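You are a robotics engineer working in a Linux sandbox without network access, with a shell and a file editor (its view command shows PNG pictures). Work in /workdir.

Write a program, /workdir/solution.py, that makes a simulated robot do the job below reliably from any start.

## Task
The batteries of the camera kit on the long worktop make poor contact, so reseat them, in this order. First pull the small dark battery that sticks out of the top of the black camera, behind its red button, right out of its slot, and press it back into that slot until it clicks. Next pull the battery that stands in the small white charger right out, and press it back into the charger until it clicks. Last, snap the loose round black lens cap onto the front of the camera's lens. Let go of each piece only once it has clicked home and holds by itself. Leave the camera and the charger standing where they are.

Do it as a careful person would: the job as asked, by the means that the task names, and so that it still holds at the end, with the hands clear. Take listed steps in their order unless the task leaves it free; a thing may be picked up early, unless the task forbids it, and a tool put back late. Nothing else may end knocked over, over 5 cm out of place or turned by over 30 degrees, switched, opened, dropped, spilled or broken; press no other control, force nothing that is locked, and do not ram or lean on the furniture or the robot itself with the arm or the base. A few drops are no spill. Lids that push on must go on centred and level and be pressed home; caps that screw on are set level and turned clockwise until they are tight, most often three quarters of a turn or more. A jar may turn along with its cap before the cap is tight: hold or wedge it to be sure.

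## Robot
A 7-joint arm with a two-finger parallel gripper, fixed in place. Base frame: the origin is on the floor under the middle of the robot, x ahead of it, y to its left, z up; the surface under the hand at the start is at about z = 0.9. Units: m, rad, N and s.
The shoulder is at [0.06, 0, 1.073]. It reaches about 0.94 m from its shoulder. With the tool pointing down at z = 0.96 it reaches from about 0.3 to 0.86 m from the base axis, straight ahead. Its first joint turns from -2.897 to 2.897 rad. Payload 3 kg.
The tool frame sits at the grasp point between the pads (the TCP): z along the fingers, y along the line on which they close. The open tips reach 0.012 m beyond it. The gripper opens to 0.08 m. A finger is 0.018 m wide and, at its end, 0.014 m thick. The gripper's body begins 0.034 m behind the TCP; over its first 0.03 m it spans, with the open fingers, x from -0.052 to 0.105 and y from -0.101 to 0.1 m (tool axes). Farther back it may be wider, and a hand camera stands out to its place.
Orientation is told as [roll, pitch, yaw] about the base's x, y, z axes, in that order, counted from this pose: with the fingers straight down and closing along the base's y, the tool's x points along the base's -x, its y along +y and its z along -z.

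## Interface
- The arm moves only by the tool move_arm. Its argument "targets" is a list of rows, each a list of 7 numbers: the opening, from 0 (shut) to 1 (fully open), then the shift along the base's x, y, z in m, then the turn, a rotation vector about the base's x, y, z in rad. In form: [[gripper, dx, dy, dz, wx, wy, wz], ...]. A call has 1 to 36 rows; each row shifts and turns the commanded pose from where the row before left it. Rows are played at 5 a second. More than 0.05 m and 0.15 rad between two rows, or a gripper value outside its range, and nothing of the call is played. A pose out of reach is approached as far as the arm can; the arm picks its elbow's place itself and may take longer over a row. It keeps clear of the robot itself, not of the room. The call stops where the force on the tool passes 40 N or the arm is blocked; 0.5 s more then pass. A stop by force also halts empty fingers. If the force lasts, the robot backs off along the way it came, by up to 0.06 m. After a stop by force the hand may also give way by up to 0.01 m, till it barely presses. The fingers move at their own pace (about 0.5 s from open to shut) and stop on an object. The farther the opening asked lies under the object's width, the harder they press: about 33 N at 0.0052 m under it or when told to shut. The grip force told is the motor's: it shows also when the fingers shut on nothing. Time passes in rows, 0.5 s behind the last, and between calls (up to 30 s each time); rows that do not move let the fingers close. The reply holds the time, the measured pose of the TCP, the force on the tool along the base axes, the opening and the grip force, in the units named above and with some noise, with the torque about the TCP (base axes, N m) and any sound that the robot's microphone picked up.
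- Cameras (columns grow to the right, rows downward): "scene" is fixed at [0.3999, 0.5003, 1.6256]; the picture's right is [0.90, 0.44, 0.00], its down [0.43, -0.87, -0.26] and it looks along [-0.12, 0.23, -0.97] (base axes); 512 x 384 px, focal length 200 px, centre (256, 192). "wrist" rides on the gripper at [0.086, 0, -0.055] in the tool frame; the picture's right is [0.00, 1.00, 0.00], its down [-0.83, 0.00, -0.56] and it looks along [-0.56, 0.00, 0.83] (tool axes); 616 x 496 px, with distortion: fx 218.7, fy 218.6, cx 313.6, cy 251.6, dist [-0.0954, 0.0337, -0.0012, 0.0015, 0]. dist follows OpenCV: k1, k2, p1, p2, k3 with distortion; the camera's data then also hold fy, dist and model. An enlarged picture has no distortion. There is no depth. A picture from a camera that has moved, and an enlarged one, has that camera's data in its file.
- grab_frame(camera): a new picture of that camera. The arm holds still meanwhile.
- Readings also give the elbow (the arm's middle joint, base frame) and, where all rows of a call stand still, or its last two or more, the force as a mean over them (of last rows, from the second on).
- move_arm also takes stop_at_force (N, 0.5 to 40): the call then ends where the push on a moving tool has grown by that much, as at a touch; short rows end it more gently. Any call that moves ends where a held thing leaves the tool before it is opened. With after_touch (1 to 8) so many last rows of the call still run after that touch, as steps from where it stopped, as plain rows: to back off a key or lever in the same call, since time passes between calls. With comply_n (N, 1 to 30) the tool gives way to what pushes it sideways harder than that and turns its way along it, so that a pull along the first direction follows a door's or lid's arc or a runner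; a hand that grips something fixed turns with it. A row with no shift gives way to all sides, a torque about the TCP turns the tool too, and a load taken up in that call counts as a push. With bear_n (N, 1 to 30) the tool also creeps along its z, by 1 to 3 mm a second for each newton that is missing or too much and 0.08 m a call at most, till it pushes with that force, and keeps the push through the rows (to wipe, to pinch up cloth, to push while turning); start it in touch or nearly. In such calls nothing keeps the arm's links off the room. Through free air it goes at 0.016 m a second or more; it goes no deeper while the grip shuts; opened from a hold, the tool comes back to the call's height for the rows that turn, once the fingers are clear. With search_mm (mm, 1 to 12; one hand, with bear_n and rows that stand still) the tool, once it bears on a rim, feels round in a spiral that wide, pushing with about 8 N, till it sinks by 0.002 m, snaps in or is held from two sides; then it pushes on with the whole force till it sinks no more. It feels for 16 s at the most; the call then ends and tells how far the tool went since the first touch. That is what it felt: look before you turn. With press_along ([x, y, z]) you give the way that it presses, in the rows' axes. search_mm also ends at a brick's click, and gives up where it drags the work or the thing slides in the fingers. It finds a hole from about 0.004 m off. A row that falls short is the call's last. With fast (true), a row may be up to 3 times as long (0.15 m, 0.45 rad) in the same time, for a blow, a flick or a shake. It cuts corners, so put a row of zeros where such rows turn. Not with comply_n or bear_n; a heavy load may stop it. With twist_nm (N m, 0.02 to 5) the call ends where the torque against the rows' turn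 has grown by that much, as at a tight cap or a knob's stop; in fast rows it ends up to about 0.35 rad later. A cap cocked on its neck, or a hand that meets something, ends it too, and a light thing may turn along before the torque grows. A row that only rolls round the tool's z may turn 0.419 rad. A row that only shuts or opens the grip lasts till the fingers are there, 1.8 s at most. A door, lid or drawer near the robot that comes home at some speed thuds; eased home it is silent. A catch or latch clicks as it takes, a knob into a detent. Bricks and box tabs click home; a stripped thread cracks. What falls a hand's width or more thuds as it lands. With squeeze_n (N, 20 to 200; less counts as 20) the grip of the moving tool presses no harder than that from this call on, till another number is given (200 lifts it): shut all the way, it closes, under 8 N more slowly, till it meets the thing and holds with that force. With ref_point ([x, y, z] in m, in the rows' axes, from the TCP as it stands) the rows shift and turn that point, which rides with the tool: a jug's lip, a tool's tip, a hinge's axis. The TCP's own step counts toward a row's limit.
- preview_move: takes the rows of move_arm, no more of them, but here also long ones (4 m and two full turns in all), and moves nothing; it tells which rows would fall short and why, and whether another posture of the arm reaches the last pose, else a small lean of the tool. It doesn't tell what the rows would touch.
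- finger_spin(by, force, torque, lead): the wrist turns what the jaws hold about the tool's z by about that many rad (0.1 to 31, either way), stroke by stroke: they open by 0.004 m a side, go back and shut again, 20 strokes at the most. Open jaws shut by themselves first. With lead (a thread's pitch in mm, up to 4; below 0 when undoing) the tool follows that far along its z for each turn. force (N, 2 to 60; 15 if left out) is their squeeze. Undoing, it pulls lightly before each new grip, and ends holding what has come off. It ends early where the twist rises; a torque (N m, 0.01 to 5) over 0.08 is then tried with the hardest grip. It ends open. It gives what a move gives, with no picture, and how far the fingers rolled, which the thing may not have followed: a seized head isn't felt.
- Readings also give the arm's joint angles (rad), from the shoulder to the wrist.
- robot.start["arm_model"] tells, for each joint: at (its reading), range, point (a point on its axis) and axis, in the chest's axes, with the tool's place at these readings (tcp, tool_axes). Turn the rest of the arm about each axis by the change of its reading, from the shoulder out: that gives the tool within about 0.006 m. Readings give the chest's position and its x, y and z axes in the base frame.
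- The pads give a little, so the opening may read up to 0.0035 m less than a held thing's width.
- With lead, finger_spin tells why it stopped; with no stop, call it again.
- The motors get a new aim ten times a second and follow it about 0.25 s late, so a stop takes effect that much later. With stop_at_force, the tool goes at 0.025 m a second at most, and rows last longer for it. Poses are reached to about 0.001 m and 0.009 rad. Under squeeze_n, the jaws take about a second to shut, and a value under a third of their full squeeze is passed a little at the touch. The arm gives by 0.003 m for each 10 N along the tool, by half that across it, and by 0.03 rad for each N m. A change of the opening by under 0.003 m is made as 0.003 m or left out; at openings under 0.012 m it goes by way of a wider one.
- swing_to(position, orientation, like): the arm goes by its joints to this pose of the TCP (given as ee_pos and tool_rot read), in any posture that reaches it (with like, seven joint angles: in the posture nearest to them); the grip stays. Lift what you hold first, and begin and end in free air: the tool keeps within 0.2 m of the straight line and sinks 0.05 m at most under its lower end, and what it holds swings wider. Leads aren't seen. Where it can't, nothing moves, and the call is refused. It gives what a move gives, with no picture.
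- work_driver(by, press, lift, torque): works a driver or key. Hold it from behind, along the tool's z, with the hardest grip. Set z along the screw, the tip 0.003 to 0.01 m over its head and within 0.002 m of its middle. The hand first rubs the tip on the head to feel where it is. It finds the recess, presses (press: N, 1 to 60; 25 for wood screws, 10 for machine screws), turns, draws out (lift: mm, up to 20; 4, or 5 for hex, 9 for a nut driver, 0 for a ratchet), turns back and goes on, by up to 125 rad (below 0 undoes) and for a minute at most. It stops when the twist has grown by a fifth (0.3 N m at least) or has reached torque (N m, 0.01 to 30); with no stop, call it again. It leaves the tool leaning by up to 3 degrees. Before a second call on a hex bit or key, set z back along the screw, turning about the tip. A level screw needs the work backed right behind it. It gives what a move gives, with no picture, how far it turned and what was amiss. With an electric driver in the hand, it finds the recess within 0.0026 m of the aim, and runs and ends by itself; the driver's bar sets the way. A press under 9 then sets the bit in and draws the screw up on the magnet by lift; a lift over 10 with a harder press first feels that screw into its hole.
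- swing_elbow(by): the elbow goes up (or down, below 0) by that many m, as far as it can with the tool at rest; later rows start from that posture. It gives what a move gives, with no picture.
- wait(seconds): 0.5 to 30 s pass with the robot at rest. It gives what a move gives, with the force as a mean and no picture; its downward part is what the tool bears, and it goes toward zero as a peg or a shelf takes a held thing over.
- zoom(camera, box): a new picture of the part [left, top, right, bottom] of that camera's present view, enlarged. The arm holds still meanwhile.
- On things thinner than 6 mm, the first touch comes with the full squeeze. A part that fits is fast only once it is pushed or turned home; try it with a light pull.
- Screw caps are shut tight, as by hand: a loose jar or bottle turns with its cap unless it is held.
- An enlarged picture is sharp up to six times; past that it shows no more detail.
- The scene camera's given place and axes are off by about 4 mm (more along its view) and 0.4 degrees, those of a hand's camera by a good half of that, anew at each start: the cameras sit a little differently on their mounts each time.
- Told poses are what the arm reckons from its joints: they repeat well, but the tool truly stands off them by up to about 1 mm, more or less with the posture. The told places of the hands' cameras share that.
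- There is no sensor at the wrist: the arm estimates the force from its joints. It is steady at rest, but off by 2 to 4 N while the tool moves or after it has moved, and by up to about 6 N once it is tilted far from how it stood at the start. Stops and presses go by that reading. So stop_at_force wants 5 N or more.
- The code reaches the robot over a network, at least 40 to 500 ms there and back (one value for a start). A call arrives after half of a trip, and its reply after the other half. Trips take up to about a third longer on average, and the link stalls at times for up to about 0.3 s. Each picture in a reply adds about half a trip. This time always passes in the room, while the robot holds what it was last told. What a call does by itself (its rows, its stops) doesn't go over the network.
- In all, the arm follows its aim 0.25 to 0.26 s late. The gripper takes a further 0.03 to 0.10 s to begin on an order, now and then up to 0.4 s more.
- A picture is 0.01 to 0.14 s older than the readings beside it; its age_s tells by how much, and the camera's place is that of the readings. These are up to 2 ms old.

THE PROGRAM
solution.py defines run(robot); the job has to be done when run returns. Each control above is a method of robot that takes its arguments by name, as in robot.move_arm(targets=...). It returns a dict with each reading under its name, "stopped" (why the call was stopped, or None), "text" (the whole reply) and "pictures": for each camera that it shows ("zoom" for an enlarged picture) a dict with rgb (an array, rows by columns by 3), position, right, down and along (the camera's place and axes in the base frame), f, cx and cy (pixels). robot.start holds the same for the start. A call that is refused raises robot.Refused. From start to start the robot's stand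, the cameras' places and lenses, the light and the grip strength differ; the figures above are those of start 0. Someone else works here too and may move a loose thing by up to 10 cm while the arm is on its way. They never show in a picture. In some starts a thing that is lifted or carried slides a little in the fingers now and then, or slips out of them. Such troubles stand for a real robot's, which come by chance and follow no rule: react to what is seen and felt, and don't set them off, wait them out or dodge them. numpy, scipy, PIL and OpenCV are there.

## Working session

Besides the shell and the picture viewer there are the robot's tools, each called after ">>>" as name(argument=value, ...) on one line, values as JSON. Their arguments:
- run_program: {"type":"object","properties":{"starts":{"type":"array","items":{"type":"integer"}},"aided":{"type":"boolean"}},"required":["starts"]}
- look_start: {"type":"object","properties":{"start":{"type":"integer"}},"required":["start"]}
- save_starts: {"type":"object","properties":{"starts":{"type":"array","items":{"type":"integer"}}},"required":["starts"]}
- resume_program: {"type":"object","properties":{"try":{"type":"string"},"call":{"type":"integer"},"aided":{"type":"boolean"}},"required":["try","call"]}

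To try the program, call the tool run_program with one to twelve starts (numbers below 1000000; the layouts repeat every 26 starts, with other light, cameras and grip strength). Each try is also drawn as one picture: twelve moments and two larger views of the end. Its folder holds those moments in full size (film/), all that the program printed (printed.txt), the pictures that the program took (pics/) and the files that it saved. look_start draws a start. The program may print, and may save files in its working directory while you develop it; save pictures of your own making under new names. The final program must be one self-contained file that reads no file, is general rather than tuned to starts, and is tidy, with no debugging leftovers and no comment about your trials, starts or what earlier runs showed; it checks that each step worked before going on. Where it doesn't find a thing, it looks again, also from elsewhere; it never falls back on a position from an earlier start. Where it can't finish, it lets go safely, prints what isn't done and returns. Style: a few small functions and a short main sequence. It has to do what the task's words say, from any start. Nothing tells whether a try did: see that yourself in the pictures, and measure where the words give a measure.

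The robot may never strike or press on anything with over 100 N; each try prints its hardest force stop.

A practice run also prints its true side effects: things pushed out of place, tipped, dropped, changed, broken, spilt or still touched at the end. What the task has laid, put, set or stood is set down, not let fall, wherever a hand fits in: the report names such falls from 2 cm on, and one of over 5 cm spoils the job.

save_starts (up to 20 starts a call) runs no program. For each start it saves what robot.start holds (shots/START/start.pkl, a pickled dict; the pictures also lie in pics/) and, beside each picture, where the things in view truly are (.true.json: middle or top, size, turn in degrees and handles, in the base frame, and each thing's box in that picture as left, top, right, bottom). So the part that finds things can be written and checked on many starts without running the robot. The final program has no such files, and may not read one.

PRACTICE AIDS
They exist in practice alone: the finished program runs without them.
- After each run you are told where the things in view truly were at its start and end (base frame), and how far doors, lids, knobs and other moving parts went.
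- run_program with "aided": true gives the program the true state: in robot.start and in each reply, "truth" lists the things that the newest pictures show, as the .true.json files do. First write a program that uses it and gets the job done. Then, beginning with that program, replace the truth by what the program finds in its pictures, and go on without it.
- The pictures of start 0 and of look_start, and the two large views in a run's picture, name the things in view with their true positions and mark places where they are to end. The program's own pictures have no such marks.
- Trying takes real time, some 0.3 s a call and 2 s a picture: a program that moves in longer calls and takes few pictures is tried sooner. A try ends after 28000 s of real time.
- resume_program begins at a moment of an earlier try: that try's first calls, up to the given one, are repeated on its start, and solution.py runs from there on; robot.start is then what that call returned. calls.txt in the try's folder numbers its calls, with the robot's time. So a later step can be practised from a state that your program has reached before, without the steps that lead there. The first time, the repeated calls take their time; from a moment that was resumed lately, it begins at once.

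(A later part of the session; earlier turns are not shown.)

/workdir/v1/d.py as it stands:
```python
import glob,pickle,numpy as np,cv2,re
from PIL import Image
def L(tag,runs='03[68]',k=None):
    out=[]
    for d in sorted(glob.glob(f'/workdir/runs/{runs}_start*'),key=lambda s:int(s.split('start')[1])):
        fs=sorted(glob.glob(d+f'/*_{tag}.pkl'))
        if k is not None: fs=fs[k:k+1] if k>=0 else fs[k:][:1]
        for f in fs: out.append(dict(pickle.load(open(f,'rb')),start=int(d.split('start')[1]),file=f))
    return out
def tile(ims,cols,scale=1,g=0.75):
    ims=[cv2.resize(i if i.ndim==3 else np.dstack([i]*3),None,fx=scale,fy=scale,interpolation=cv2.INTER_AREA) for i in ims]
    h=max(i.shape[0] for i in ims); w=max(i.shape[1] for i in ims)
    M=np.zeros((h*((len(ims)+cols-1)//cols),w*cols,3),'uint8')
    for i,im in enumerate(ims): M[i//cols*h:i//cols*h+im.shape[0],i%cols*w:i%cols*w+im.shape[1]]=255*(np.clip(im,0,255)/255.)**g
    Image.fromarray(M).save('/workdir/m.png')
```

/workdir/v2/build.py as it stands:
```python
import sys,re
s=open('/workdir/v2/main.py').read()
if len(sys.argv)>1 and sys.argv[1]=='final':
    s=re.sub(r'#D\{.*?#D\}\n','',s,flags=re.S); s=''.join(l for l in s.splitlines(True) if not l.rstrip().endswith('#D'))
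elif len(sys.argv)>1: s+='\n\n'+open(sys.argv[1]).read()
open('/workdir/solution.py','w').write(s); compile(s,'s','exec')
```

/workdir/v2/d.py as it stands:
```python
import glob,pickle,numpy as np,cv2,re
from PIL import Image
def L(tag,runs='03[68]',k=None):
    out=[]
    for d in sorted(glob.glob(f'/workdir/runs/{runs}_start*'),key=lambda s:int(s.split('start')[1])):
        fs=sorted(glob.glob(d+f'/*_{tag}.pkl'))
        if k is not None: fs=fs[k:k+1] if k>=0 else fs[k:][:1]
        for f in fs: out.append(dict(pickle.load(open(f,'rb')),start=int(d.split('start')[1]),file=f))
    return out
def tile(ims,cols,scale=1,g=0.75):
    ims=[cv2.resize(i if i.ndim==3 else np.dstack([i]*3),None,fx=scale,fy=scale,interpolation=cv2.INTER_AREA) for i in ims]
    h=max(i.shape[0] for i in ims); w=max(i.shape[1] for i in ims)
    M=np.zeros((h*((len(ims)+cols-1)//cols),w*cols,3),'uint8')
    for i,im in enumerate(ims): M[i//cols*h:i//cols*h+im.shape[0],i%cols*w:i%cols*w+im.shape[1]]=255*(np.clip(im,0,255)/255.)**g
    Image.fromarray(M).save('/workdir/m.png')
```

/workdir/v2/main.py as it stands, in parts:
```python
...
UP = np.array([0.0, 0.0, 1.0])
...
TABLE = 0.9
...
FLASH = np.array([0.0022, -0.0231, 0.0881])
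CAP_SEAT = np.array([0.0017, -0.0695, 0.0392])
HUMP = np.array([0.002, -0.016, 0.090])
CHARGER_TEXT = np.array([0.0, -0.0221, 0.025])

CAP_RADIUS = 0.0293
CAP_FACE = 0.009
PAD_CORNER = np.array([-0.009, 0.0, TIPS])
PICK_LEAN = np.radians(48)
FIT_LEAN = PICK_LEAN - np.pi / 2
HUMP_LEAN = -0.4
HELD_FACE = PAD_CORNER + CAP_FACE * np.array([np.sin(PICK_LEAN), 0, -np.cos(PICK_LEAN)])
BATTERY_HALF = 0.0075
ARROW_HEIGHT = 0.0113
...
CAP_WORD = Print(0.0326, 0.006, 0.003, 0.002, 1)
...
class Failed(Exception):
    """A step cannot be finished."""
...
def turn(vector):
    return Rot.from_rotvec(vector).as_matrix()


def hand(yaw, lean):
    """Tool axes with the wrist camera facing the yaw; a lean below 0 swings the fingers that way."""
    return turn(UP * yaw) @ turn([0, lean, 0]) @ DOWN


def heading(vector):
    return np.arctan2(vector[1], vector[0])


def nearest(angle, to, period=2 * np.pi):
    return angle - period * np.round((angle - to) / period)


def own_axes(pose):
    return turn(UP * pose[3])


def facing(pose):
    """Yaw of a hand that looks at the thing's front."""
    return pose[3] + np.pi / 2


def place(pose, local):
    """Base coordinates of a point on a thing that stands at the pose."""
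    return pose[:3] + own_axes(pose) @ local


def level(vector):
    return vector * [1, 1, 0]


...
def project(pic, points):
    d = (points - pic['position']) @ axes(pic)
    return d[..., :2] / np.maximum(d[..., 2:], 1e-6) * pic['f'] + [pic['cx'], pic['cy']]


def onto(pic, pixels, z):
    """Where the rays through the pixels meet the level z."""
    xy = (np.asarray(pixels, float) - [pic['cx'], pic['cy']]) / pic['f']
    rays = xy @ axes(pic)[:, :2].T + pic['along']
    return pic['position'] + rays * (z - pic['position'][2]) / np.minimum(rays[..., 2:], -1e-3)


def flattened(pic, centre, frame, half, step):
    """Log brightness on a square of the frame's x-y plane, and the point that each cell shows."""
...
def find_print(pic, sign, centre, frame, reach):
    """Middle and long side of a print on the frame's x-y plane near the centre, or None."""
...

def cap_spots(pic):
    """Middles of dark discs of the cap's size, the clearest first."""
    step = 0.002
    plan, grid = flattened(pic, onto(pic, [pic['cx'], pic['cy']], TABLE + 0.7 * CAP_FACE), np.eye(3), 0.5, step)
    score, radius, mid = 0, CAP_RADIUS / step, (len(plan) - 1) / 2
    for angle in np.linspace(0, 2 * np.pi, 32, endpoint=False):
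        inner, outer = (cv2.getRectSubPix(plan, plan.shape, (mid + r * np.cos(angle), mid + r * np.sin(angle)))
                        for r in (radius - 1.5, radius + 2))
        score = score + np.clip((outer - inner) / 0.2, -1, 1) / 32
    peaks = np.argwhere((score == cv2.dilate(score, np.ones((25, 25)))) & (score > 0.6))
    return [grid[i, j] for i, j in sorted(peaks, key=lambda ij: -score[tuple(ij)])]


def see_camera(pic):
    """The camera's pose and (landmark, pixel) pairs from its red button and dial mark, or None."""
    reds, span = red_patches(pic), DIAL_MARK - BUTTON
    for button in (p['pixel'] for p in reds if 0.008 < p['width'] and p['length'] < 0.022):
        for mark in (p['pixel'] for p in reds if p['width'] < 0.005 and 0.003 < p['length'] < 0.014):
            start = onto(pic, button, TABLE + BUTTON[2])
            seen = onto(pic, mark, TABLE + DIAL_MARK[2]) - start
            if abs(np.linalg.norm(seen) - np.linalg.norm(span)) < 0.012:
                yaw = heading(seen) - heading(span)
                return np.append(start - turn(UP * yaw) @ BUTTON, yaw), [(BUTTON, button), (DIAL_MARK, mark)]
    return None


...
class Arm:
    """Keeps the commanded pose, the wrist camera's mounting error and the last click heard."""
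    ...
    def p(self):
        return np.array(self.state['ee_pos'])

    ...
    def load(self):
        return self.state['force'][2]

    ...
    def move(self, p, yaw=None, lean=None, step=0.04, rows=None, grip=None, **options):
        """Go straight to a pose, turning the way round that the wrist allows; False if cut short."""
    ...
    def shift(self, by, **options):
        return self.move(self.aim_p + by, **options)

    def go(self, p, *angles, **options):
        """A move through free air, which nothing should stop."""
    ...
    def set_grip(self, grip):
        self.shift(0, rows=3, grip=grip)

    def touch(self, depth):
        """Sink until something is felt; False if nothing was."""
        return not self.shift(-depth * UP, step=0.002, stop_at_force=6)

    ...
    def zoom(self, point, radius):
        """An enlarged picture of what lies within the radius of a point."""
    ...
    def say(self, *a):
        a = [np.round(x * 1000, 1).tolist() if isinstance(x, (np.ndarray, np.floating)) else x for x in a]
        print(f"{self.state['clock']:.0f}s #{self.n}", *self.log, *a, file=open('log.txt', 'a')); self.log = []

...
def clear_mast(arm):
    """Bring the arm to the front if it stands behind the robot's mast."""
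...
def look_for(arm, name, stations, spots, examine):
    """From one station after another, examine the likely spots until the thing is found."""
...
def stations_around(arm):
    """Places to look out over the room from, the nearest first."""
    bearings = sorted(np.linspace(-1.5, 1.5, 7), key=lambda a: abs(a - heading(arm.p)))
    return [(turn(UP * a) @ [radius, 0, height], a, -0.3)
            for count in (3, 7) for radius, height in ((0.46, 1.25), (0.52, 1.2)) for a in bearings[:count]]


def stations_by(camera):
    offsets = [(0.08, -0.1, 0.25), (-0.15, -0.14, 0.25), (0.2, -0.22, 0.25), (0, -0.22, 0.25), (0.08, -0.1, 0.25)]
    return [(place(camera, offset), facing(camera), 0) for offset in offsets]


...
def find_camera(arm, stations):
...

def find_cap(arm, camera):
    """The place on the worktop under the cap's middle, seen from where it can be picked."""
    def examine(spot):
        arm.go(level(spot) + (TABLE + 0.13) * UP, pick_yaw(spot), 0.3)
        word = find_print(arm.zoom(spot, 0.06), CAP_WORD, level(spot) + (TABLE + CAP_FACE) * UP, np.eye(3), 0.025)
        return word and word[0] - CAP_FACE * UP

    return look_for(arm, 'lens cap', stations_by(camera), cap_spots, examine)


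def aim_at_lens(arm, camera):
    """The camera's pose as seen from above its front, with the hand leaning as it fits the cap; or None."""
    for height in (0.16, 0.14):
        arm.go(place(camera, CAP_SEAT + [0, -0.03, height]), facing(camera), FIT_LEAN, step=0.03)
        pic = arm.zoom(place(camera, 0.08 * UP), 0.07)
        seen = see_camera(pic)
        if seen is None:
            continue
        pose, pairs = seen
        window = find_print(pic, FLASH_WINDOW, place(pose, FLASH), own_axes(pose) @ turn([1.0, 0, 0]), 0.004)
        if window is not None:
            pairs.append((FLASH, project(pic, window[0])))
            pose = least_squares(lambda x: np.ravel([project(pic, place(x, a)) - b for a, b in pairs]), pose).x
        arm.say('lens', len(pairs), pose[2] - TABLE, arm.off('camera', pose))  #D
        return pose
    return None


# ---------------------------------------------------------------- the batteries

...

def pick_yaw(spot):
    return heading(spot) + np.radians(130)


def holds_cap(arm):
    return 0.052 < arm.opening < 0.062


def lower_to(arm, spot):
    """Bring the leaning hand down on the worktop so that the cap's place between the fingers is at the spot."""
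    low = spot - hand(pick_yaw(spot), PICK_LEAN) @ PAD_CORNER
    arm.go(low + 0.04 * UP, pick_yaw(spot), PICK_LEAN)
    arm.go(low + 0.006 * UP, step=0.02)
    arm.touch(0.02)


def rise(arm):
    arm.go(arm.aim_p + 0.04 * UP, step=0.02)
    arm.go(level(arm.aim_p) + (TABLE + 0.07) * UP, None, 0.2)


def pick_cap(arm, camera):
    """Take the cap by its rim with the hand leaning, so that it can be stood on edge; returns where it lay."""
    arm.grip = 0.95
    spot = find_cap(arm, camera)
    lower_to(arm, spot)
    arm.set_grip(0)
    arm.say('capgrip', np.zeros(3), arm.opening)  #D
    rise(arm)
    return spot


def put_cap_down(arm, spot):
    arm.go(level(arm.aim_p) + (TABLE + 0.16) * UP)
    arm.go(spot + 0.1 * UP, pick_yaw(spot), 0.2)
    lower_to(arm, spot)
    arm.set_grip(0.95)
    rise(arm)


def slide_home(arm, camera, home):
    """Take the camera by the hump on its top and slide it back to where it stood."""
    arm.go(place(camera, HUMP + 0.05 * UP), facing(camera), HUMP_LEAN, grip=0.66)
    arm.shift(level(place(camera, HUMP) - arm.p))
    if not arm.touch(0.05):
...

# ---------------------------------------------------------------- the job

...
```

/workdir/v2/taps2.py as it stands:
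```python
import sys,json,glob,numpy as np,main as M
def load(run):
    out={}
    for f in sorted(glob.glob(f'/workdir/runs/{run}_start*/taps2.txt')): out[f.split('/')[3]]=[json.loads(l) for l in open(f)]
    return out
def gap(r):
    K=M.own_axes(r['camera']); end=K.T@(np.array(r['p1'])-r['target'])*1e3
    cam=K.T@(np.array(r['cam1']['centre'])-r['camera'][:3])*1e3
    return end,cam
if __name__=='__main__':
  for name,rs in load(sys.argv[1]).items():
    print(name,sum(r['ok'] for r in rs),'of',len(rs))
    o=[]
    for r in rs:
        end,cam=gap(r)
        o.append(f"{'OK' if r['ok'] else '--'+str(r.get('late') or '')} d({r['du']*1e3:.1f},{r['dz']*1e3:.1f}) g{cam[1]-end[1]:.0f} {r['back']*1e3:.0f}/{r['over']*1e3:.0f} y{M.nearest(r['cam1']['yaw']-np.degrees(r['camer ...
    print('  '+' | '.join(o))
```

View /workdir/runs/067_start52/film.png

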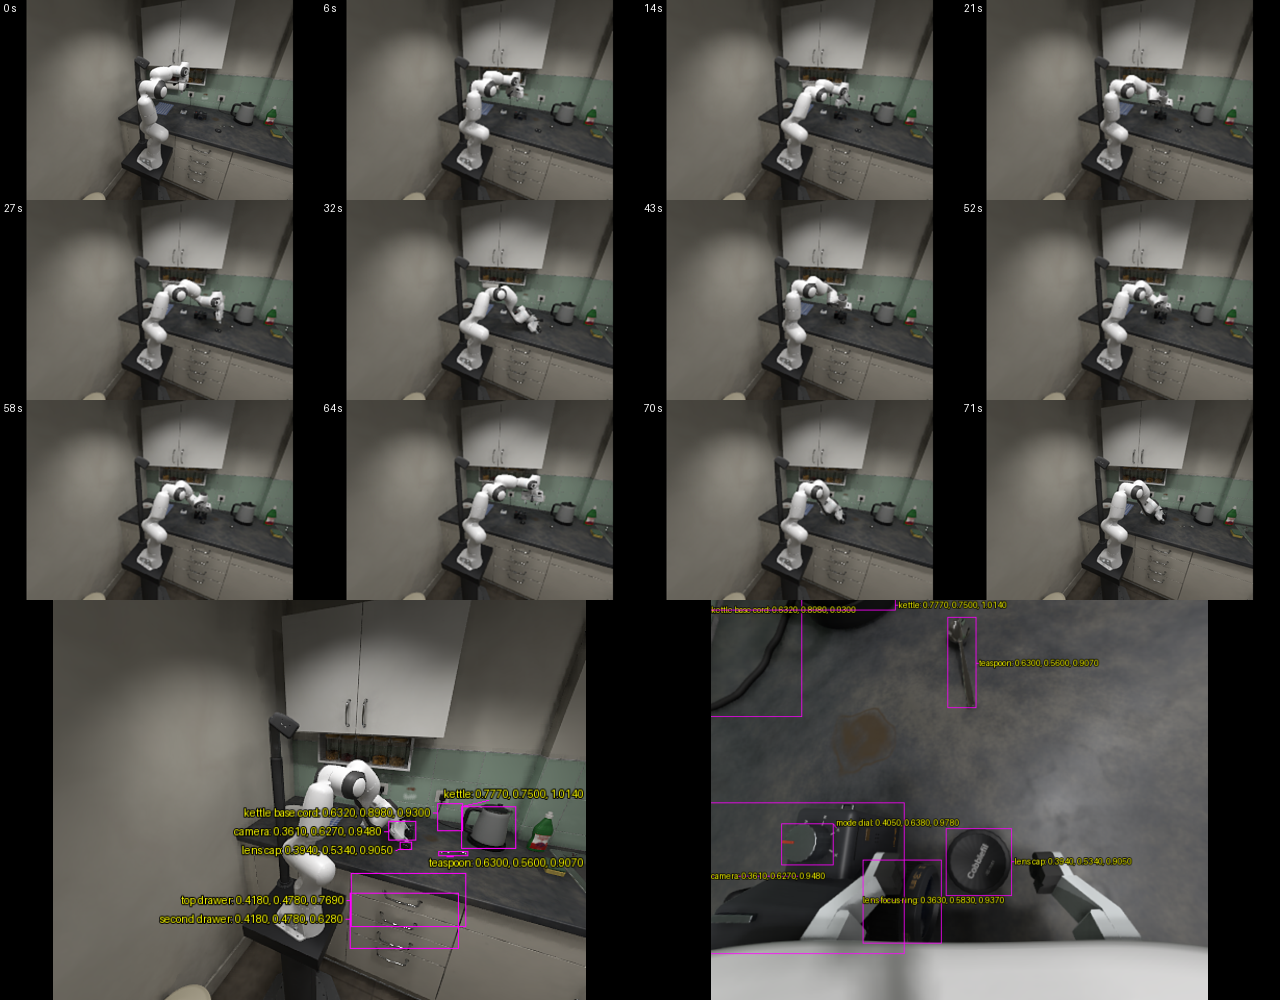

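```bash
cd /workdir/v2; grep -h -E "left the tool|thud" ../runs/0[3-6]*_start*/log.txt | cut -c1-170; ls ../runs/067_start49/*.pkl | tail -14 | xargs -n1 basename | tr '\n' ' '; cat > g3.py <<'E'
from d import *; import main as M
fs=sorted(glob.glob('/workdir/runs/067_start49/*.pkl'))
ps=[pickle.load(open(f,'rb')) for f in fs if int(f.split('/')[-1][:3]) in (35,36,46,50,51)]
ps.append(pickle.load(open(sorted(glob.glob('/workdir/runs/067_start53/*.pkl'))[-1],'rb')))
tile([p['rgb'] for p in ps],3,0.7,0.5)
E
python g3.py
```

```text
out [ 0.699  -0.3106  1.0234] 0.0 camera [0.676, -0.36, 0.948] y-90.0 t0 | camera b [0.699, -0.311, 0.963] y-91.0 t0 out:stopped in row 5: the held thing left the tool; t
z0.2 push4 c0.3 F6.1 t0.08/3 Fs28.3/2.8 LOOSE :stopped in row 1: the held thing left the tool; the commanded pose is now the measured one more:pop top:snap
35s #9 [pull_out:stopped in row 5: the held thing left the tool; the commanded pose is ] out [-0.3, -0.3, 51.2] 0.0
128s #18 [tap_on:stopped in row 3: the held thing left the tool; the commanded pose is ] lens 3 -0.1 
61s #13 [pull_out:stopped in row 5: the held thing left the tool; the commanded pose is ] out [-0.9, 0.0, 48.8] 0.0
130s #39 [run:stopped in row 2: the held thing left the tool; the commanded pose is ] lens 3 -0.2 err[-0.5 -0.4]/0.1
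148s #57 [raised:stopped in row 4: the held thing left the tool; the commanded pose is ] inhand None
83s #27 [run:stopped in row 3: the held thing left the tool; the commanded pose is ] lens 3 0.5 err[ 0.2 -0. ]/0.2
196s #32 [run2:snap] [run2:pop] [aim_at_lens:stopped in row 4: the held thing left the tool; the commanded pose is ] lens 3 0.2 err[ 0.6 -0.3]/0.3
42s #9 [aim_at_lens:stopped in row 7: the held thing left the tool; the commanded pose is ] lens 3 -0.3 err[-0.2 -0.6]/0.3
59s #14 [run2:stopped in row 6: the held thing left the tool; the commanded pose is ] inhand None
038_examine.pkl 039_examine.pkl 040_examine.pkl 041_look_for.pkl 042_examine.pkl 043_examine.pkl 044_examine.pkl 045_look_for.pkl 046_examine.pkl 047_examine.pkl 048_examine.pkl 049_look_for.pkl 050_examine.pkl 051_examine.pkl 
```

View /workdir/m.png

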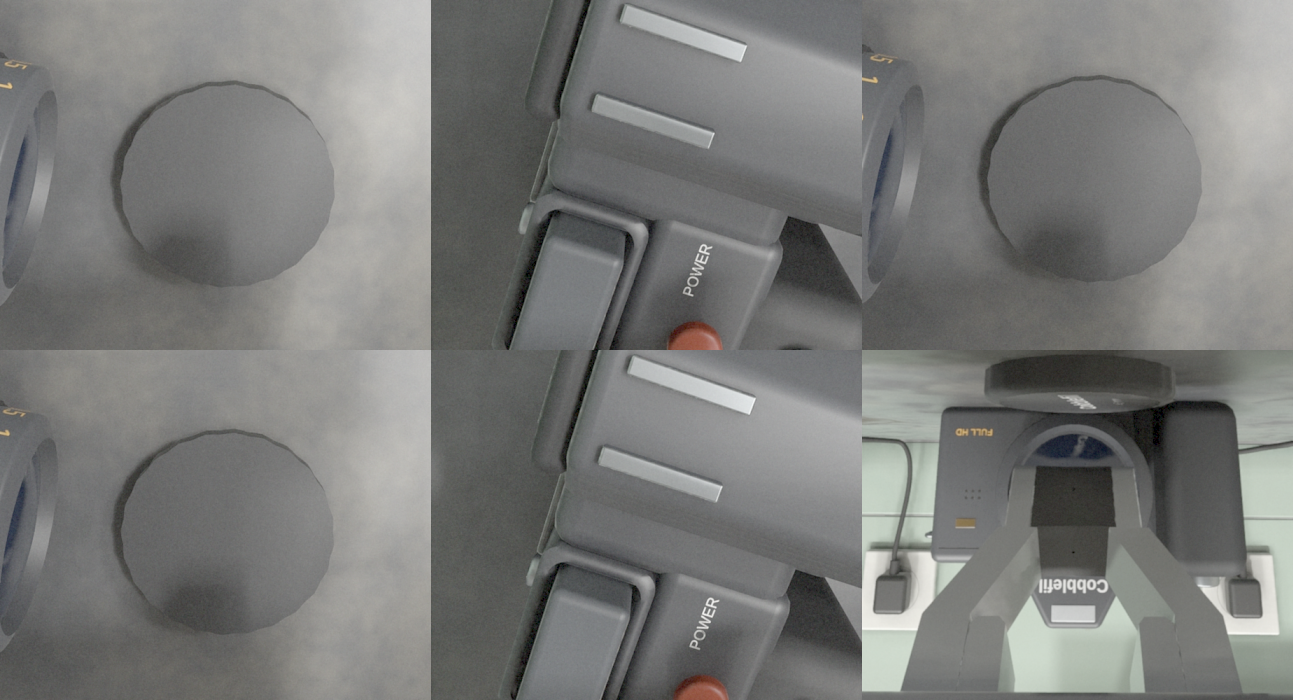

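```bash
cd /workdir/v2; cat > fit1.py <<'E'
from taps2 import *
import sys
R=[dict(r,s=int(n.split('start')[1]),run=run) for run in sys.argv[1:] for n,rs in load(run).items() for r in rs]
for r in R:
    e,c=gap(r); r['g']=c[1]-e[1]
    r['good']=bool(r['ok'] or r.get('late') or ('late' not in r and r['g']<2.3))
def tab(key,edges,S=R,sc=1e3):
    print(key,'  '.join(f"{a}..{b}: {sum(r['good'] for r in S if a<=r[key]*sc<b)}/{sum(1 for r in S if a<=r[key]*sc<b)}" for a,b in zip(edges,edges[1:])))
tab('over',[10,15,25,30,40]); S=[r for r in R if r['over']>0.015]
tab('back',[30,45,60,80],S); tab('du',[-2,-1.2,-0.8,-0.4,0,0.4,0.8,1.5],S); tab('dz',[-1,-0.4,0,0.4,0.8,1.2,2],S)
for s in sorted({r['s'] for r in R}):
    print(s,end=' '); tab('du',[-2,-1,-0.3,0.3,1.6],[r for r in S if r['s']==s])
for lo,hi in ((-2,-0.3),(-0.3,2)):
    T=[r for r in S if lo<=r['du']*1e3<hi]; print('du',lo,hi); tab('over',[15,25,30,40],T); tab('back',[30,45,60,80],T); tab('dz',[-1,0,0.7,2],T)
E
python fit1.py 064 065 066 067
```

```text
over 10..15: 28/58  15..25: 38/49  25..30: 39/48  30..40: 22/33
back 30..45: 17/21  45..60: 54/68  60..80: 28/41
du -2..-1.2: 10/11  -1.2..-0.8: 19/22  -0.8..-0.4: 15/15  -0.4..0: 18/24  0..0.4: 19/29  0.4..0.8: 13/22  0.8..1.5: 5/7
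dz -1..-0.4: 10/15  -0.4..0: 23/27  0..0.4: 17/26  0.4..0.8: 25/27  0.8..1.2: 18/26  1.2..2: 6/9
46 du -2..-1: 5/5  -1..-0.3: 6/7  -0.3..0.3: 14/19  0.3..1.6: 10/17
48 du -2..-1: 10/11  -1..-0.3: 12/14  -0.3..0.3: 10/14  0.3..1.6: 5/9
49 du -2..-1: 3/3  -1..-0.3: 1/1  -0.3..0.3: 1/2  0.3..1.6: 4/4
52 du -2..-1: 0/0  -1..-0.3: 0/0  -0.3..0.3: 0/0  0.3..1.6: 0/0
53 du -2..-1: 0/0  -1..-0.3: 0/0  -0.3..0.3: 2/2  0.3..1.6: 0/0
54 du -2..-1: 0/0  -1..-0.3: 0/0  -0.3..0.3: 0/0  0.3..1.6: 0/0
56 du -2..-1: 3/4  -1..-0.3: 5/5  -0.3..0.3: 6/10  0.3..1.6: 2/3
du -2 -0.3
over 15..25: 16/17  25..30: 22/24  30..40: 7/9
back 30..45: 13/16  45..60: 18/20  60..80: 14/14
dz -1..0: 16/16  0..0.7: 11/12  0.7..2: 18/22
du -0.3 2
over 15..25: 22/32  25..30: 17/24  30..40: 15/24
back 30..45: 4/5  45..60: 36/48  60..80: 14/27
dz -1..0: 17/26  0..0.7: 22/32  0.7..2: 15/22
```

```bash
cd /workdir/v2; cat > g4.py <<'E'
from d import *; import main as M
import sys
def score_spots(pic):
    step = 0.002
    plan, grid = M.flattened(pic, M.onto(pic, [pic['cx'], pic['cy']], M.TABLE + 0.7 * M.CAP_FACE), np.eye(3), 0.1, step)
    score, radius, mid = 0, M.CAP_RADIUS / step, (len(plan) - 1) / 2
    for angle in np.linspace(0, 2 * np.pi, 32, endpoint=False):
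        inner, outer = (cv2.getRectSubPix(plan, plan.shape, (mid + r * np.cos(angle), mid + r * np.sin(angle))) for r in (radius - 1.5, radius + 2))
        score = score + np.clip((outer - inner) / 0.2, -1, 1) / 32
    i,j=np.unravel_index(score.argmax(),score.shape); return grid[i,j],score.max()
o=[]
for p in L('examine','0[56][2-7]'):
    lean=np.arctan2(p['R'][2,0],-p['R'][2,2])
    if abs(lean-0.3)>0.05: continue
    c=M.onto(p,[p['cx'],p['cy']],0.909)
    d,s=score_spots(p); w=M.find_print(p,M.CAP_WORD,np.r_[p['p'][:2],0.909],np.eye(3),0.025)
    o.append((round(float(s),2),p['start'],None if w is None else round(float(np.linalg.norm((d-w[0])[:2])*1e3),1)))
print(sorted(o,key=lambda t:t[0]))
E
python g4.py
```

```text
[(0.43, 49, None), (0.55, 49, None), (0.62, 49, None), (0.62, 49, 68.3), (0.66, 49, None), (0.76, 49, None), (0.78, 49, None), (0.8, 49, None), (0.82, 49, None), (0.86, 49, None), (0.88, 49, None), (0.89, 49, None), (0.91, 49, None), (0.94, 35, 4.3), (0.97, 56, 2.3), (0.98, 49, 2.2), (0.98, 56, 2.1), (0.99, 19, 4.3), (0.99, 39, 2.1), (0.99, 42, 4.3), (0.99, 46, 3.5), (0.99, 46, 1.4), (0.99, 46, 2.6), (0.99, 48, 4.8), (0.99, 48, 3.6), (0.99, 49, 0.4), (0.99, 52, 2.6), (0.99, 55, 2.8), (0.99, 56, 3.3), (0.99, 56, 2.5), (1.0, 20, 4.1), (1.0, 26, 2.3), (1.0, 27, 2.4), (1.0, 28, 3.7), (1.0, 29, 2.8), (1.0, 30, 3.0), (1.0, 31, 2.7), (1.0, 32, 3.1), (1.0, 33, 4.0), (1.0, 34, 2.1), (1.0, 35, 4.3), (1.0, 36, 3.0), (1.0, 37, 3.3), (1.0, 38, 2.1), (1.0, 40, 3.4), (1.0, 41, 2.6), (1.0, 43, 3.0), (1.0, 44, 3.2), (1.0, 45, 2.4), (1.0, 46, 3.0), (1.0, 46, 2.1), (1.0, 46, 3.0), (1.0, 46, 3.6), (1.0, 46, 2.6), (1.0, 46, 2.7), (1.0, 46, 2.7), (1.0, 46, 2.1), (1.0, 47, 2.3), (1.0, 48, 3.2), (1.0, 48, 3.9), (1.0, 48, 4.0), (1.0, 48, 2.2), (1.0, 48, 2.5), (1.0, 48, 2.8),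 (1.0, 48, 1.4), (1.0, 49, 2.4), (1.0, 50, 4.1), (1.0, 51, 2.7), (1.0, 52, 3.3), (1.0, 52, 3.1), (1.0, 52, 3.4), (1.0, 53, 2.6), (1.0, 53, 1.9), (1.0, 53, 4.6), (1.0, 54, 3.0), (1.0, 54, 3.2), (1.0, 56, 2.0), (1.0, 56, 3.1), (1.0, 56, 3.6), (1.0, 57, 2.0)]
```

```bash
cd /workdir/v2; cat > g4.py <<'E'
from d import *; import main as M
import sys
def score_spots(pic,step=0.002):
    plan, grid = M.flattened(pic, M.onto(pic, [pic['cx'], pic['cy']], M.TABLE + 0.5 * M.CAP_FACE), np.eye(3), 0.1, step)
    score, radius, mid = 0, M.CAP_RADIUS / step, (len(plan) - 1) / 2
    for angle in np.linspace(0, 2 * np.pi, 32, endpoint=False):
        inner, outer = (cv2.getRectSubPix(plan, plan.shape, (mid + r * np.cos(angle), mid + r * np.sin(angle))) for r in (radius - 1.5, radius + 2))
        score = score + np.clip((outer - inner) / 0.2, -1, 1) / 32
    score=cv2.GaussianBlur(score,(0,0),1.0)
    i,j=np.unravel_index(score.argmax(),score.shape); return grid[i,j],score.max()
o=[];ims=[]
for p in L('examine','0[56][2-7]'):
    lean=np.arctan2(p['R'][2,0],-p['R'][2,2])
    if abs(lean-0.3)>0.05: continue
    d,s=score_spots(p); w=M.find_print(p,M.CAP_WORD,np.r_[p['p'][:2],0.909],np.eye(3),0.025)
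    o.append((round(float(s),2),p['start'],None if w is None else round(float(np.linalg.norm((d-w[0])[:2])*1e3),1)))
    if w is None or s<0.7: 
        im=p['rgb'].copy(); cv2.putText(im,f'{s:.2f}',(20,60),0,2,(255,255,0),3); cv2.circle(im,tuple(M.project(p,d).astype(int).tolist()),6,(255,0,0),-1); ims.append(im); print(s,d,p['truth']['lens cap']['centre'])
print(sorted(o,key=lambda t:t[0])[:22]); print(np.percentile([x[2] for x in o if x[2] is not None and x[2]<20],[50,90,100]))
tile(ims,5,0.35,0.5)
E
python g4.py
```

```text
0.6224401 [0.30930835 0.56937093 0.9045    ] [0.311, 0.567, 0.904]
0.50157976 [0.27094005 0.61577589 0.9045    ] [0.311, 0.567, 0.904]
0.6116407 [0.30958086 0.5697296  0.9045    ] [0.311, 0.567, 0.904]
0.54181546 [0.09369791 0.71891966 0.9045    ] [0.311, 0.567, 0.904]
0.6833028 [-0.18109501  0.70474913  0.9045    ] [0.311, 0.567, 0.904]
0.6429571 [0.30815886 0.57053591 0.9045    ] [0.311, 0.567, 0.904]
0.50654733 [0.2388872  0.67460671 0.9045    ] [0.311, 0.567, 0.904]
0.37008393 [0.14153233 0.83199755 0.9045    ] [0.311, 0.567, 0.904]
0.63310903 [0.3094085  0.56966699 0.9045    ] [0.311, 0.567, 0.904]
0.6791769 [-0.18193832  0.63705019  0.9045    ] [0.311, 0.567, 0.904]
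0.71041924 [-0.17949701  0.67109075  0.9045    ] [0.311, 0.567, 0.904]
0.687467 [0.30984596 0.56923474 0.9045    ] [0.311, 0.567, 0.904]
0.57104796 [0.27252053 0.61669257 0.9045    ] [0.311, 0.567, 0.904]
[(0.37, 49, None), (0.5, 49, None), (0.51, 49, None), (0.54, 49, None), (0.57, 49, 68.6), (0.61, 49, None), (0.62, 49, None), (0.63, 49, None), (0.64, 49, None), (0.68, 49, None), (0.68, 49, None), (0.69, 49, None), (0.71, 49, None), (0.83, 46, 3.0), (0.84, 29, 3.2), (0.84, 35, 4.4), (0.84, 46, 4.0), (0.84, 52, 5.3), (0.84, 56, 3.2), (0.85, 26, 3.7), (0.85, 46, 3.3), (0.85, 46, 3.8)]
[3.3  4.14 5.3 ]
```

View /workdir/m.png

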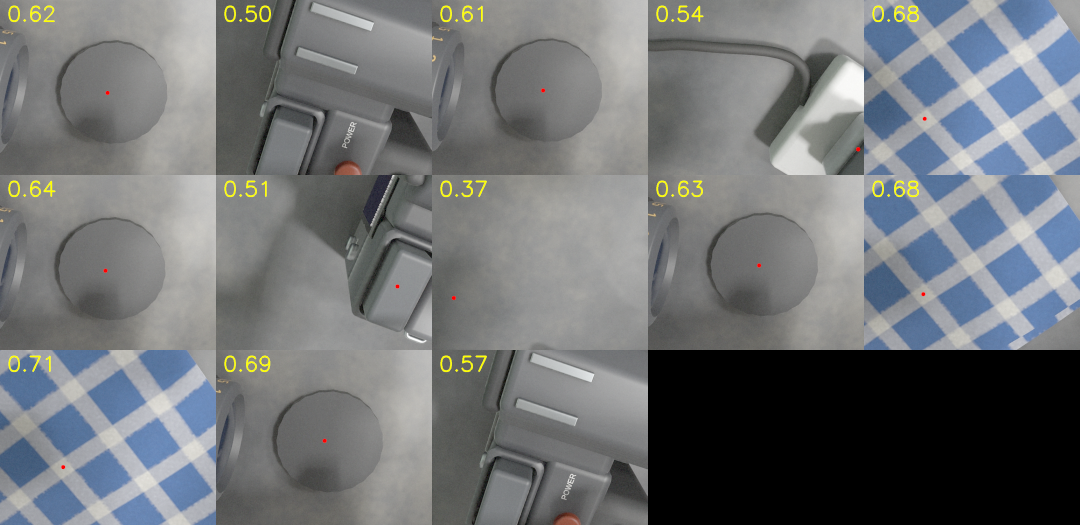

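```bash
cd /workdir/v2; cat > g5.py <<'E'
from d import *; import main as M
import sys
def ring(pic,centre,g0=0.02,blur=1.5,R=0.0288):
    step=0.0005
    plan,grid=M.flattened(pic,centre,np.eye(3),0.06,step)
    dy,dx=np.gradient(cv2.GaussianBlur(plan,(0,0),blur))
    score,mid=0,(len(plan)-1)/2
    for a in np.linspace(0,2*np.pi,48,endpoint=False):
        c,s=np.cos(a),np.sin(a)
        across=(abs(c*dx+s*dy)-2*abs(c*dy-s*dx)).astype('f4')
        score=score+np.clip(cv2.getRectSubPix(across,plan.shape,(mid+R/step*c,mid+R/step*s))/g0,0,1)/48
    i,j=np.unravel_index(score.argmax(),score.shape); return grid[i,j],score.max()
P=[p for p in L('examine','0[56][2-7]') if abs(np.arctan2(p['R'][2,0],-p['R'][2,2])-0.3)<0.05]
for kw in (dict(),dict(g0=0.01),dict(g0=0.01,R=0.0293),dict(g0=0.01,R=0.0283),dict(g0=0.01,blur=2),dict(g0=0.005,blur=2)):
  up,down,no,err=[],[],[],[]
  for p in P:
    c=np.r_[p['p'][:2],0.909]
    d,s=ring(p,c,**kw); w=M.find_print(p,M.CAP_WORD,c,np.eye(3),0.025); s=round(float(s),2)
    t=p['truth'].get('lens cap'); isc=t is None or np.linalg.norm(np.array(t['centre'])[:2]-c[:2])<0.02
    if not isc: no.append(s)
    elif w is None: down.append((s,round(float(np.linalg.norm(np.array(t['centre'])[:2]-d[:2])*1e3),1)))
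    else: up.append(s); err.append(np.linalg.norm((d-w[0])[:2])*1e3)
  print(kw,'up',np.percentile(up,[0,10,50]),'err',np.percentile(err,[50,100]).round(1),'down',down,'no',max(no))
E
python g5.py
```

```text
{} up [0.96 0.97 0.98] err [1.  1.4] down [(0.76, 1.4), (0.72, 1.2), (0.72, 1.3), (0.78, 0.9), (0.82, 1.5)] no 0.51
{'g0': 0.01} up [0.98  0.996 1.   ] err [1.1 1.8] down [(0.83, 1.0), (0.78, 1.5), (0.81, 1.8), (0.85, 0.9), (0.86, 1.5)] no 0.58
{'g0': 0.01, 'R': 0.0293} up [0.98 1.   1.  ] err [1.  2.2] down [(0.92, 2.1), (0.89, 1.5), (0.92, 1.9), (0.93, 1.4), (0.92, 1.5)] no 0.58
{'g0': 0.01, 'R': 0.0283} up [0.97 0.98 0.99] err [0.7 1.2] down [(0.57, 3.4), (0.59, 0.8), (0.55, 2.5), (0.58, 0.5), (0.6, 1.1)] no 0.57
{'g0': 0.01, 'blur': 2} up [0.98 0.99 0.99] err [1.4 2.8] down [(0.83, 2.1), (0.81, 1.5), (0.84, 1.9), (0.85, 1.4), (0.85, 1.8)] no 0.57
{'g0': 0.005, 'blur': 2} up [0.98 1.   1.  ] err [1.6 3.1] down [(0.87, 1.4), (0.86, 1.5), (0.87, 1.9), (0.89, 1.6), (0.87, 2.2)] no 0.62
```

```bash
cd /workdir/v2; cat > g6.py <<'E'
from d import *; import main as M
import sys,time
def discs(pic,step,g0=0.01,blur=1.0,thr=0.5):
    plan,grid=M.flattened(pic,M.onto(pic,[pic['cx'],pic['cy']],0.909),np.eye(3),200*step,step)
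    dy,dx=np.gradient(cv2.GaussianBlur(plan,(0,0),blur))
    score,mid,R=0,(len(plan)-1)/2,M.CAP_RADIUS/step
    for a in np.linspace(0,2*np.pi,48,endpoint=False):
        c,s=np.cos(a),np.sin(a)
        across=(abs(c*dx+s*dy)-2*abs(c*dy-s*dx)).astype('f4')
        score=score+np.clip(cv2.getRectSubPix(across,plan.shape,(mid+R*c,mid+R*s))/g0,0,1)/48
    peaks=np.argwhere((score==cv2.dilate(score,np.ones((25,25))))&(score>thr))
    return [(grid[i,j],score[i,j]) for i,j in sorted(peaks,key=lambda ij:-score[tuple(ij)])]
# wide views that precede a cap examine
W=[]
for p in L('examine','0[56][2-7]'):
    if abs(np.arctan2(p['R'][2,0],-p['R'][2,2])-0.3)>0.05: continue
    d,n=p['file'].rsplit('/',1); f=glob.glob(f'{d}/{int(n[:3])-1:03d}_look_for.pkl')
    if f:
        t=p['truth'].get('lens cap'); W.append((pickle.load(open(f[0],'rb')),np.array(t['centre']) if t else p['p'],p['start']))
print(len(W))
for kw in (dict(),dict(g0=0.02),dict(g0=0.04),dict(g0=0.02,blur=0.6),dict(g0=0.02,blur=1.5)):
    T,F,low=[],[],[]
    for p,c,s in W:
        ds=discs(p,0.002,**kw)
        t=max([x for d,x in ds if np.linalg.norm((d-c)[:2])<0.015]+[0]); f=max([x for d,x in ds if np.linalg.norm((d-c)[:2])>0.04]+[0])
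        T.append(t); F.append(f)
        if t<0.9: low.append((s,round(float(t),2),round(float(f),2)))
    print(kw,np.percentile(T,[0,10,50]).round(2),np.percentile(F,[50,90,100]).round(2),low[:9])
E
python g6.py
```

```text
72
{} [0.9  0.99 1.  ] [0.72 0.77 0.8 ] [(49, 0.9, 0.79)]
{'g0': 0.02} [0.87 0.98 1.  ] [0.66 0.7  0.75] [(49, 0.87, 0.75)]
{'g0': 0.04} [0.76 0.93 0.97] [0.55 0.59 0.67] [(49, 0.87, 0.52), (49, 0.76, 0.67), (49, 0.89, 0.58)]
{'g0': 0.02, 'blur': 0.6} [0.87 0.99 1.  ] [0.66 0.71 0.74] [(49, 0.87, 0.71)]
{'g0': 0.02, 'blur': 1.5} [0.77 0.98 1.  ] [0.66 0.7  0.73] [(49, 0.77, 0.73)]
```

```bash
cd /workdir/v2; python - <<'E'
import glob,re,numpy as np
nom={'lens cap':[(550,450),(500,-550),(500,550),(500,500)],'camera':[(308,622),(672,-308),(258,722),(258,672)],'charger':[(150,676),(726,-150),(100,776),(100,726)]}
n=0
for f in sorted(glob.glob('/workdir/runs/0[456]*_start*/log.txt')):
    seen=set()
    for l in open(f):
        m=re.search(r'examine (lens cap|camera|charger) \[([-\d.]+), ([-\d.]+).*True',l)
        if m and m[1] not in seen:
            seen.add(m[1]); n+=1
            d=min(np.hypot(float(m[2])-x,float(m[3])-y) for x,y in nom[m[1]])
            if d>14: print(f.split('/')[3],l.strip()[:90],round(d))
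print(n)
E
```

```text
169
```

```bash
cd /workdir/v2; python - <<'E'
s=open('main.py').read()
a=s.index('def cap_spots('); b=s.index('def see_camera(')
s=s[:a]+'''def cap_spots(pic, step=0.002):
    """Middles of round edges of the cap's size and height, the clearest first."""
    plan, grid = flattened(pic, onto(pic, [pic['cx'], pic['cy']], TABLE + CAP_FACE), np.eye(3), 200 * step, step)
    dy, dx = np.gradient(cv2.GaussianBlur(plan, (0, 0), 1))
    score, radius = 0, CAP_RADIUS / step
    for angle in np.linspace(0, 2 * np.pi, 48, endpoint=False):
        c, s = float(np.cos(angle)), float(np.sin(angle))
        edge = np.clip((abs(c * dx + s * dy) - 2 * abs(c * dy - s * dx)) / 0.01, 0, 1)
        score = score + cv2.getRectSubPix(edge, plan.shape, (200 + radius * c, 200 + radius * s)) / 48
    peaks = np.argwhere((score == cv2.dilate(score, np.ones((25, 25)))) & (score > 0.76))
    return [grid[i, j] for i, j in sorted(peaks, key=lambda ij: -score[tuple(ij)])]


'''+s[b:]
a=s.index('def find_cap('); b=s.index('def aim_at_lens(')
s=s[:a]+'''def find_cap(arm, camera):
    """The place on the worktop under the cap's middle, and whether the cap lies with its printed face up."""
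    def examine(spot):
        arm.go(level(spot) + (TABLE + 0.13) * UP, pick_yaw(spot, camera), 0.3)
        pic = arm.zoom(spot, 0.06)
        for disc in cap_spots(pic, 0.0005):
            word = find_print(pic, CAP_WORD, disc, np.eye(3), 0.006)
            return (disc if word is None else word[0]) - CAP_FACE * UP, word is not None
        return None

    return look_for(arm, 'lens cap', stations_by(camera), cap_spots, examine)


'''+s[b:]
a=s.index('# ---------------------------------------------------------------- the batteries')
s=s[:a]+'''def locate_camera(arm, camera):
    """The camera's pose, looked for anew if it doesn't stand about where it is thought to."""
    seen = aim_at_lens(arm, camera)
    if seen is None:
        camera = find_camera(arm, stations_by(camera))
        seen = aim_at_lens(arm, camera)
    return camera if seen is None else seen


'''+s[a:]
a=s.index('def pick_yaw('); b=s.index('# ---------------------------------------------------------------- the job')
s=s[:a]+'''def holds_cap(arm):
    return 0.052 < arm.opening < 0.062


def pick_yaw(spot, camera):
    """A yaw in which the leaning hand, whose body lies low beside its fingers, keeps off the camera."""
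    def room(yaw):
        along, aside, _ = (np.array([place(camera, corner) - spot for corner in FOOTPRINT]) @ turn(UP * yaw)).T
        return min(0.01, np.max([-along - 0.015, along - 0.16, abs(aside) - 0.1], 0).min())

    return max(heading(spot) + np.radians([130, 160, 100, 195, 70, -70, -105]), key=room)


def come_down(arm, point, yaw, lean):
    """Lower the corner of the pads to a point, until the worktop is felt."""
    low = point - hand(yaw, lean) @ PAD_CORNER
    arm.go(low + 0.04 * UP, yaw, lean)
    arm.go(low + 0.008 * UP, step=0.02)
    arm.touch(0.02)


def rise(arm):
    arm.go(arm.aim_p + 0.04 * UP, step=0.02)
    arm.go(level(arm.aim_p) + (TABLE + 0.07) * UP, None, 0.2)


def pick_cap(arm, camera):
    """Take the cap by its rim with the hand leaning, so that it can be stood on edge. Returns how it lay."""
    arm.grip = 0.95
    spot, face_up = find_cap(arm, camera)
    come_down(arm, spot, pick_yaw(spot, camera), PICK_LEAN)
    arm.set_grip(0)
    arm.say('capgrip', spot, face_up, float(round(57.3 * nearest(pick_yaw(spot, camera) - heading(spot), 0.8))), arm.opening)  #D
    rise(arm)
    return spot, face_up


def put_down(arm, spot, face_up):
    """Lay the held cap face up on a free spot. To turn it over, it is stood on edge and taken anew."""
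    yaw, centre = heading(spot) + np.pi / 2, spot + CAP_RADIUS * UP
    arm.go(level(arm.aim_p) + (TABLE + 0.14) * UP)
    arm.go(spot + 0.14 * UP, yaw, 0)
    if face_up:
        come_down(arm, spot, yaw, PICK_LEAN)
    else:
        come_down(arm, centre, yaw, FIT_LEAN)
        arm.set_grip(0.95)
        arm.go(centre + 0.003 * UP, yaw, 0.7)
        arm.set_grip(0)
        arm.say('regrip', arm.opening)  #D
        arm.go(centre + 0.01 * UP, rows=2)
        arm.go(arm.aim_p, yaw, -0.4)
        arm.touch(0.04)
    arm.set_grip(0.95)
    rise(arm)


def cap_in_hand(arm):
    """The middle of the held cap's face in the tool frame, or None."""
    expected, frame = arm.p + arm.R @ HELD_FACE, arm.R @ hand(0, PICK_LEAN).T
    pic = arm.zoom(expected, 0.045)
    word = find_print(pic, CAP_WORD._replace(length=0.032), expected, frame, 0.012)
    if word is None:
        arm.say('inhand None')  #D
        return None
    face = pic['position'] + (word[0] - pic['position']) * CAP_WORD.length / np.linalg.norm(word[1])
    arm.say('inhand', frame.T @ (face - expected))  #D
    return arm.R.T @ (face - arm.p) * [1, 0, 1]


def tcp_at_seat(camera, face=HELD_FACE):
    return place(camera, CAP_SEAT) - hand(facing(camera), FIT_LEAN) @ face


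def tap_on(arm, camera):
    """Snap the held cap on with a short quick push, which the camera's mass stands. Returns the camera's pose."""
    frame, yaw = own_axes(camera), facing(camera)
    for offset in ([0, -0.1, 0.03], [0, -0.085, 0], [0, -0.06, 0]):
        if holds_cap(arm):
            arm.go(tcp_at_seat(camera) + frame @ offset, yaw, FIT_LEAN, step=0.025)
    face = cap_in_hand(arm) if holds_cap(arm) else None
    if face is None:
        return camera
    stroke = tcp_at_seat(camera, face) - (0.75 * arm.p + 0.25 * arm.aim_p)
    arm.shift(stroke * (1 + FOLLOW_THROUGH / np.linalg.norm(stroke)), yaw=yaw, lean=FIT_LEAN, rows=1, fast=True)
    arm.say('tap', arm.latched, frame.T @ (arm.p - tcp_at_seat(camera, face)), arm.state['force'])  #D
    for up, swing in ((0.0015, 0), (-0.003, 0), (0.0015, 0.04), (0, -0.04)):
        if not arm.latched:
            arm.shift(frame @ [0, 0.001, up], yaw=yaw + swing, rows=1)
    if not arm.latched:
        arm.go(arm.aim_p - 0.03 * frame[:, 1], step=0.015)
    return camera + np.append(FOLLOW_THROUGH * frame[:, 1], 0)


def tap_until_click(arm, camera):
    """Up to three pushes, each aimed anew. Returns the camera's pose."""
    arm.latched = False
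    for attempt in range(3):
        seen = aim_at_lens(arm, camera) if attempt else camera
        camera = camera if seen is None else tap_on(arm, seen)
        if arm.latched or seen is None or not holds_cap(arm):
            break
    return camera


def cap_stays_on(arm):
    """Let go of the cap and see whether it sits on the lens."""
    face, frame = arm.p + arm.R @ HELD_FACE, arm.R @ hand(0, PICK_LEAN).T
    arm.set_grip(0.9)
    arm.go(arm.aim_p + 0.04 * frame[:, 2], step=0.015)
    word = find_print(arm.zoom(face, 0.05), CAP_WORD, face, frame, 0.012)
    arm.say('on', None if word is None else frame.T @ (word[0] - face), arm.latched)  #D
    return arm.latched and word is not None


def slide_home(arm, camera, home):
    """Take the camera by the hump on its top and ease it back to where it stood. Returns its pose."""
    for _ in range(3):
        camera = locate_camera(arm, camera)
        arm.say('off', (camera - home)[:2], float(round(57.3 * nearest(camera[3] - home[3], 0), 1)))  #D
        if np.linalg.norm((camera - home)[:2]) < 0.005 and abs(nearest(camera[3] - home[3], 0)) < 0.05:
            break
        arm.go(place(camera, HUMP + 0.04 * UP), facing(camera), HUMP_LEAN, grip=0.66)
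        if not arm.touch(0.04):
            arm.set_grip(0)
            arm.say('hump', arm.opening)  #D
            arm.shift(0.004 * UP, rows=2)
            arm.move(place(home, HUMP + 0.004 * UP), facing(home), step=0.006)
            arm.shift(-0.004 * UP, rows=2)
            arm.set_grip(0.66)
            camera = home
        arm.go(arm.aim_p + 0.05 * UP, step=0.02)
    return camera


def fit_cap(arm, camera):
    """Snap the cap onto the lens and leave the camera where it stood."""
    home = camera = locate_camera(arm, camera)
    rest = None
    for _ in range(6):
        spot, face_up = pick_cap(arm, camera)
        rest = spot if rest is None else rest
        if holds_cap(arm) and face_up:
            camera = tap_until_click(arm, camera)
            if arm.latched and cap_stays_on(arm):
                arm.go(arm.aim_p + 0.12 * UP)
                camera = slide_home(arm, camera, home)
                if arm.latched:
                    return
        if holds_cap(arm):
            put_down(arm, rest, face_up)
            camera = slide_home(arm, camera, home)
        else:
            camera = locate_camera(arm, camera)
    raise Failed('the cap did not snap on')


'''+s[b:]
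s=s.replace("CAP_SEAT = np.array([0.0017, -0.0695, 0.0392])","CAP_SEAT = np.array([0.0007, -0.0695, 0.0392])")
s=s.replace("CHARGER_TEXT = np","FOOTPRINT = [(-0.072, -0.04, 0), (-0.072, 0.034, 0), (0.072, 0.034, 0), (0.072, -0.012, 0),\n             (0.034, -0.066, 0), (-0.03, -0.066, 0)]\nCHARGER_TEXT = np",1)
s=s.replace("HUMP_LEAN = -0.4\n","HUMP_LEAN = -0.4\nFOLLOW_THROUGH = 0.02\n",1)
open('main.py','w').write(s)
E
cat > g7.py <<'E'
from d import *; import main as M
P=[p for p in L('examine','0[56][2-7]') if abs(np.arctan2(p['R'][2,0],-p['R'][2,2])-0.3)<0.05]
o=[]
for p in P:
    ds=M.cap_spots(p,0.0005); w=ds and M.find_print(p,M.CAP_WORD,ds[0],np.eye(3),0.006)
    t=p['truth'].get('lens cap'); isc=t is None or np.linalg.norm(np.array(t['centre'])[:2]-p['p'][:2])<0.02
    o.append((bool(isc),len(ds),bool(w)))
from collections import Counter; print(Counter(o))
for cam,spot in (([.36,.626,.9,0],[.55,.45,.9]),([.676,-.36,.9,-np.pi/2],[.5,-.55,.9]),([.31,.726,.9,0],[.5,.55,.9]),([.31,.676,.9,0],[.5,.5,.9])):
    cam=np.array(cam); out=[]
    for sp in [np.array(spot)]+[M.place(cam,[x,y,0]) for x,y in ((0,-.1),(0,-.14),(.033,-.093),(.07,-.06),(-.05,-.1),(-.09,-.09),(.12,0),(0.1,-.14))]:
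        out.append(round(np.degrees(M.pick_yaw(sp,cam)-M.heading(sp))))
    print(out)
E
python g7.py
```

```text
Counter({(True, 1, True): 67, (False, 0, False): 8, (True, 1, False): 5})
[130, 195, 195, -105, -105, 195, 130, -70, 195]
[160, 195, 195, -105, -105, 195, 130, -70, 195]
[160, 195, 160, -105, -105, 160, 130, -70, 195]
[160, 195, 195, -105, -105, 160, 130, -70, 195]
```

```bash
cd /workdir/v2; sed -i 's/along - 0.16, abs/along - 0.145, abs/' main.py; python g7.py | tail -4; cat > t9.py <<'E'
def run(robot):
    try: run2(robot)
    except Failed as e: print('failed',e)
def run2(robot):
    global tap_on
    arm=Arm(robot); clear_mast(arm)
    camera=find_camera(arm, stations_around(arm))
    rng=np.random.default_rng(int(abs(robot.start['ee_pos'][0])*1e4)+SEED)
    arm.go(place(camera, [0, -0.12, 0.2]))
    real=tap_on; n=[0]; mode=MODE(rng); arm.say('mode',mode)
    def fake(arm,camera):
        n[0]+=1
        if mode=='drop' and n[0]<=3:
            for off in ([0,-0.1,0.03],[rng.uniform(-.01,.04),rng.uniform(-.07,-.02),rng.uniform(0,0.04)]): arm.go(tcp_at_seat(camera)+own_axes(camera)@off,facing(camera),FIT_LEAN+rng.uniform(-0.05,0.05),step=0.025)
            arm.set_grip(0.85); arm.set_grip(0); arm.say('dropped',arm.opening); return camera
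        if mode=='miss' and n[0]<=3: return real(arm,camera+np.append(own_axes(camera)@[0.004,0,0],0))
        return real(arm,camera)
    tap_on=fake
    if mode=='flip':
        camera=locate_camera(arm,camera); spot,up=pick_cap(arm,camera); put_down(arm,spot,False)
    fit_cap(arm,camera); arm.say('DONE')
SEED=1
MODE=lambda r:'flip'
E
python build.py t9.py
```

```text
[130, 195, 195, -105, -105, 195, 130, -70, 195]
[130, 195, 195, -105, -105, 195, 130, -70, 195]
[130, 195, 160, -105, -105, 160, 130, -70, 195]
[130, 195, 195, -105, -105, 160, 130, -70, 195]
```

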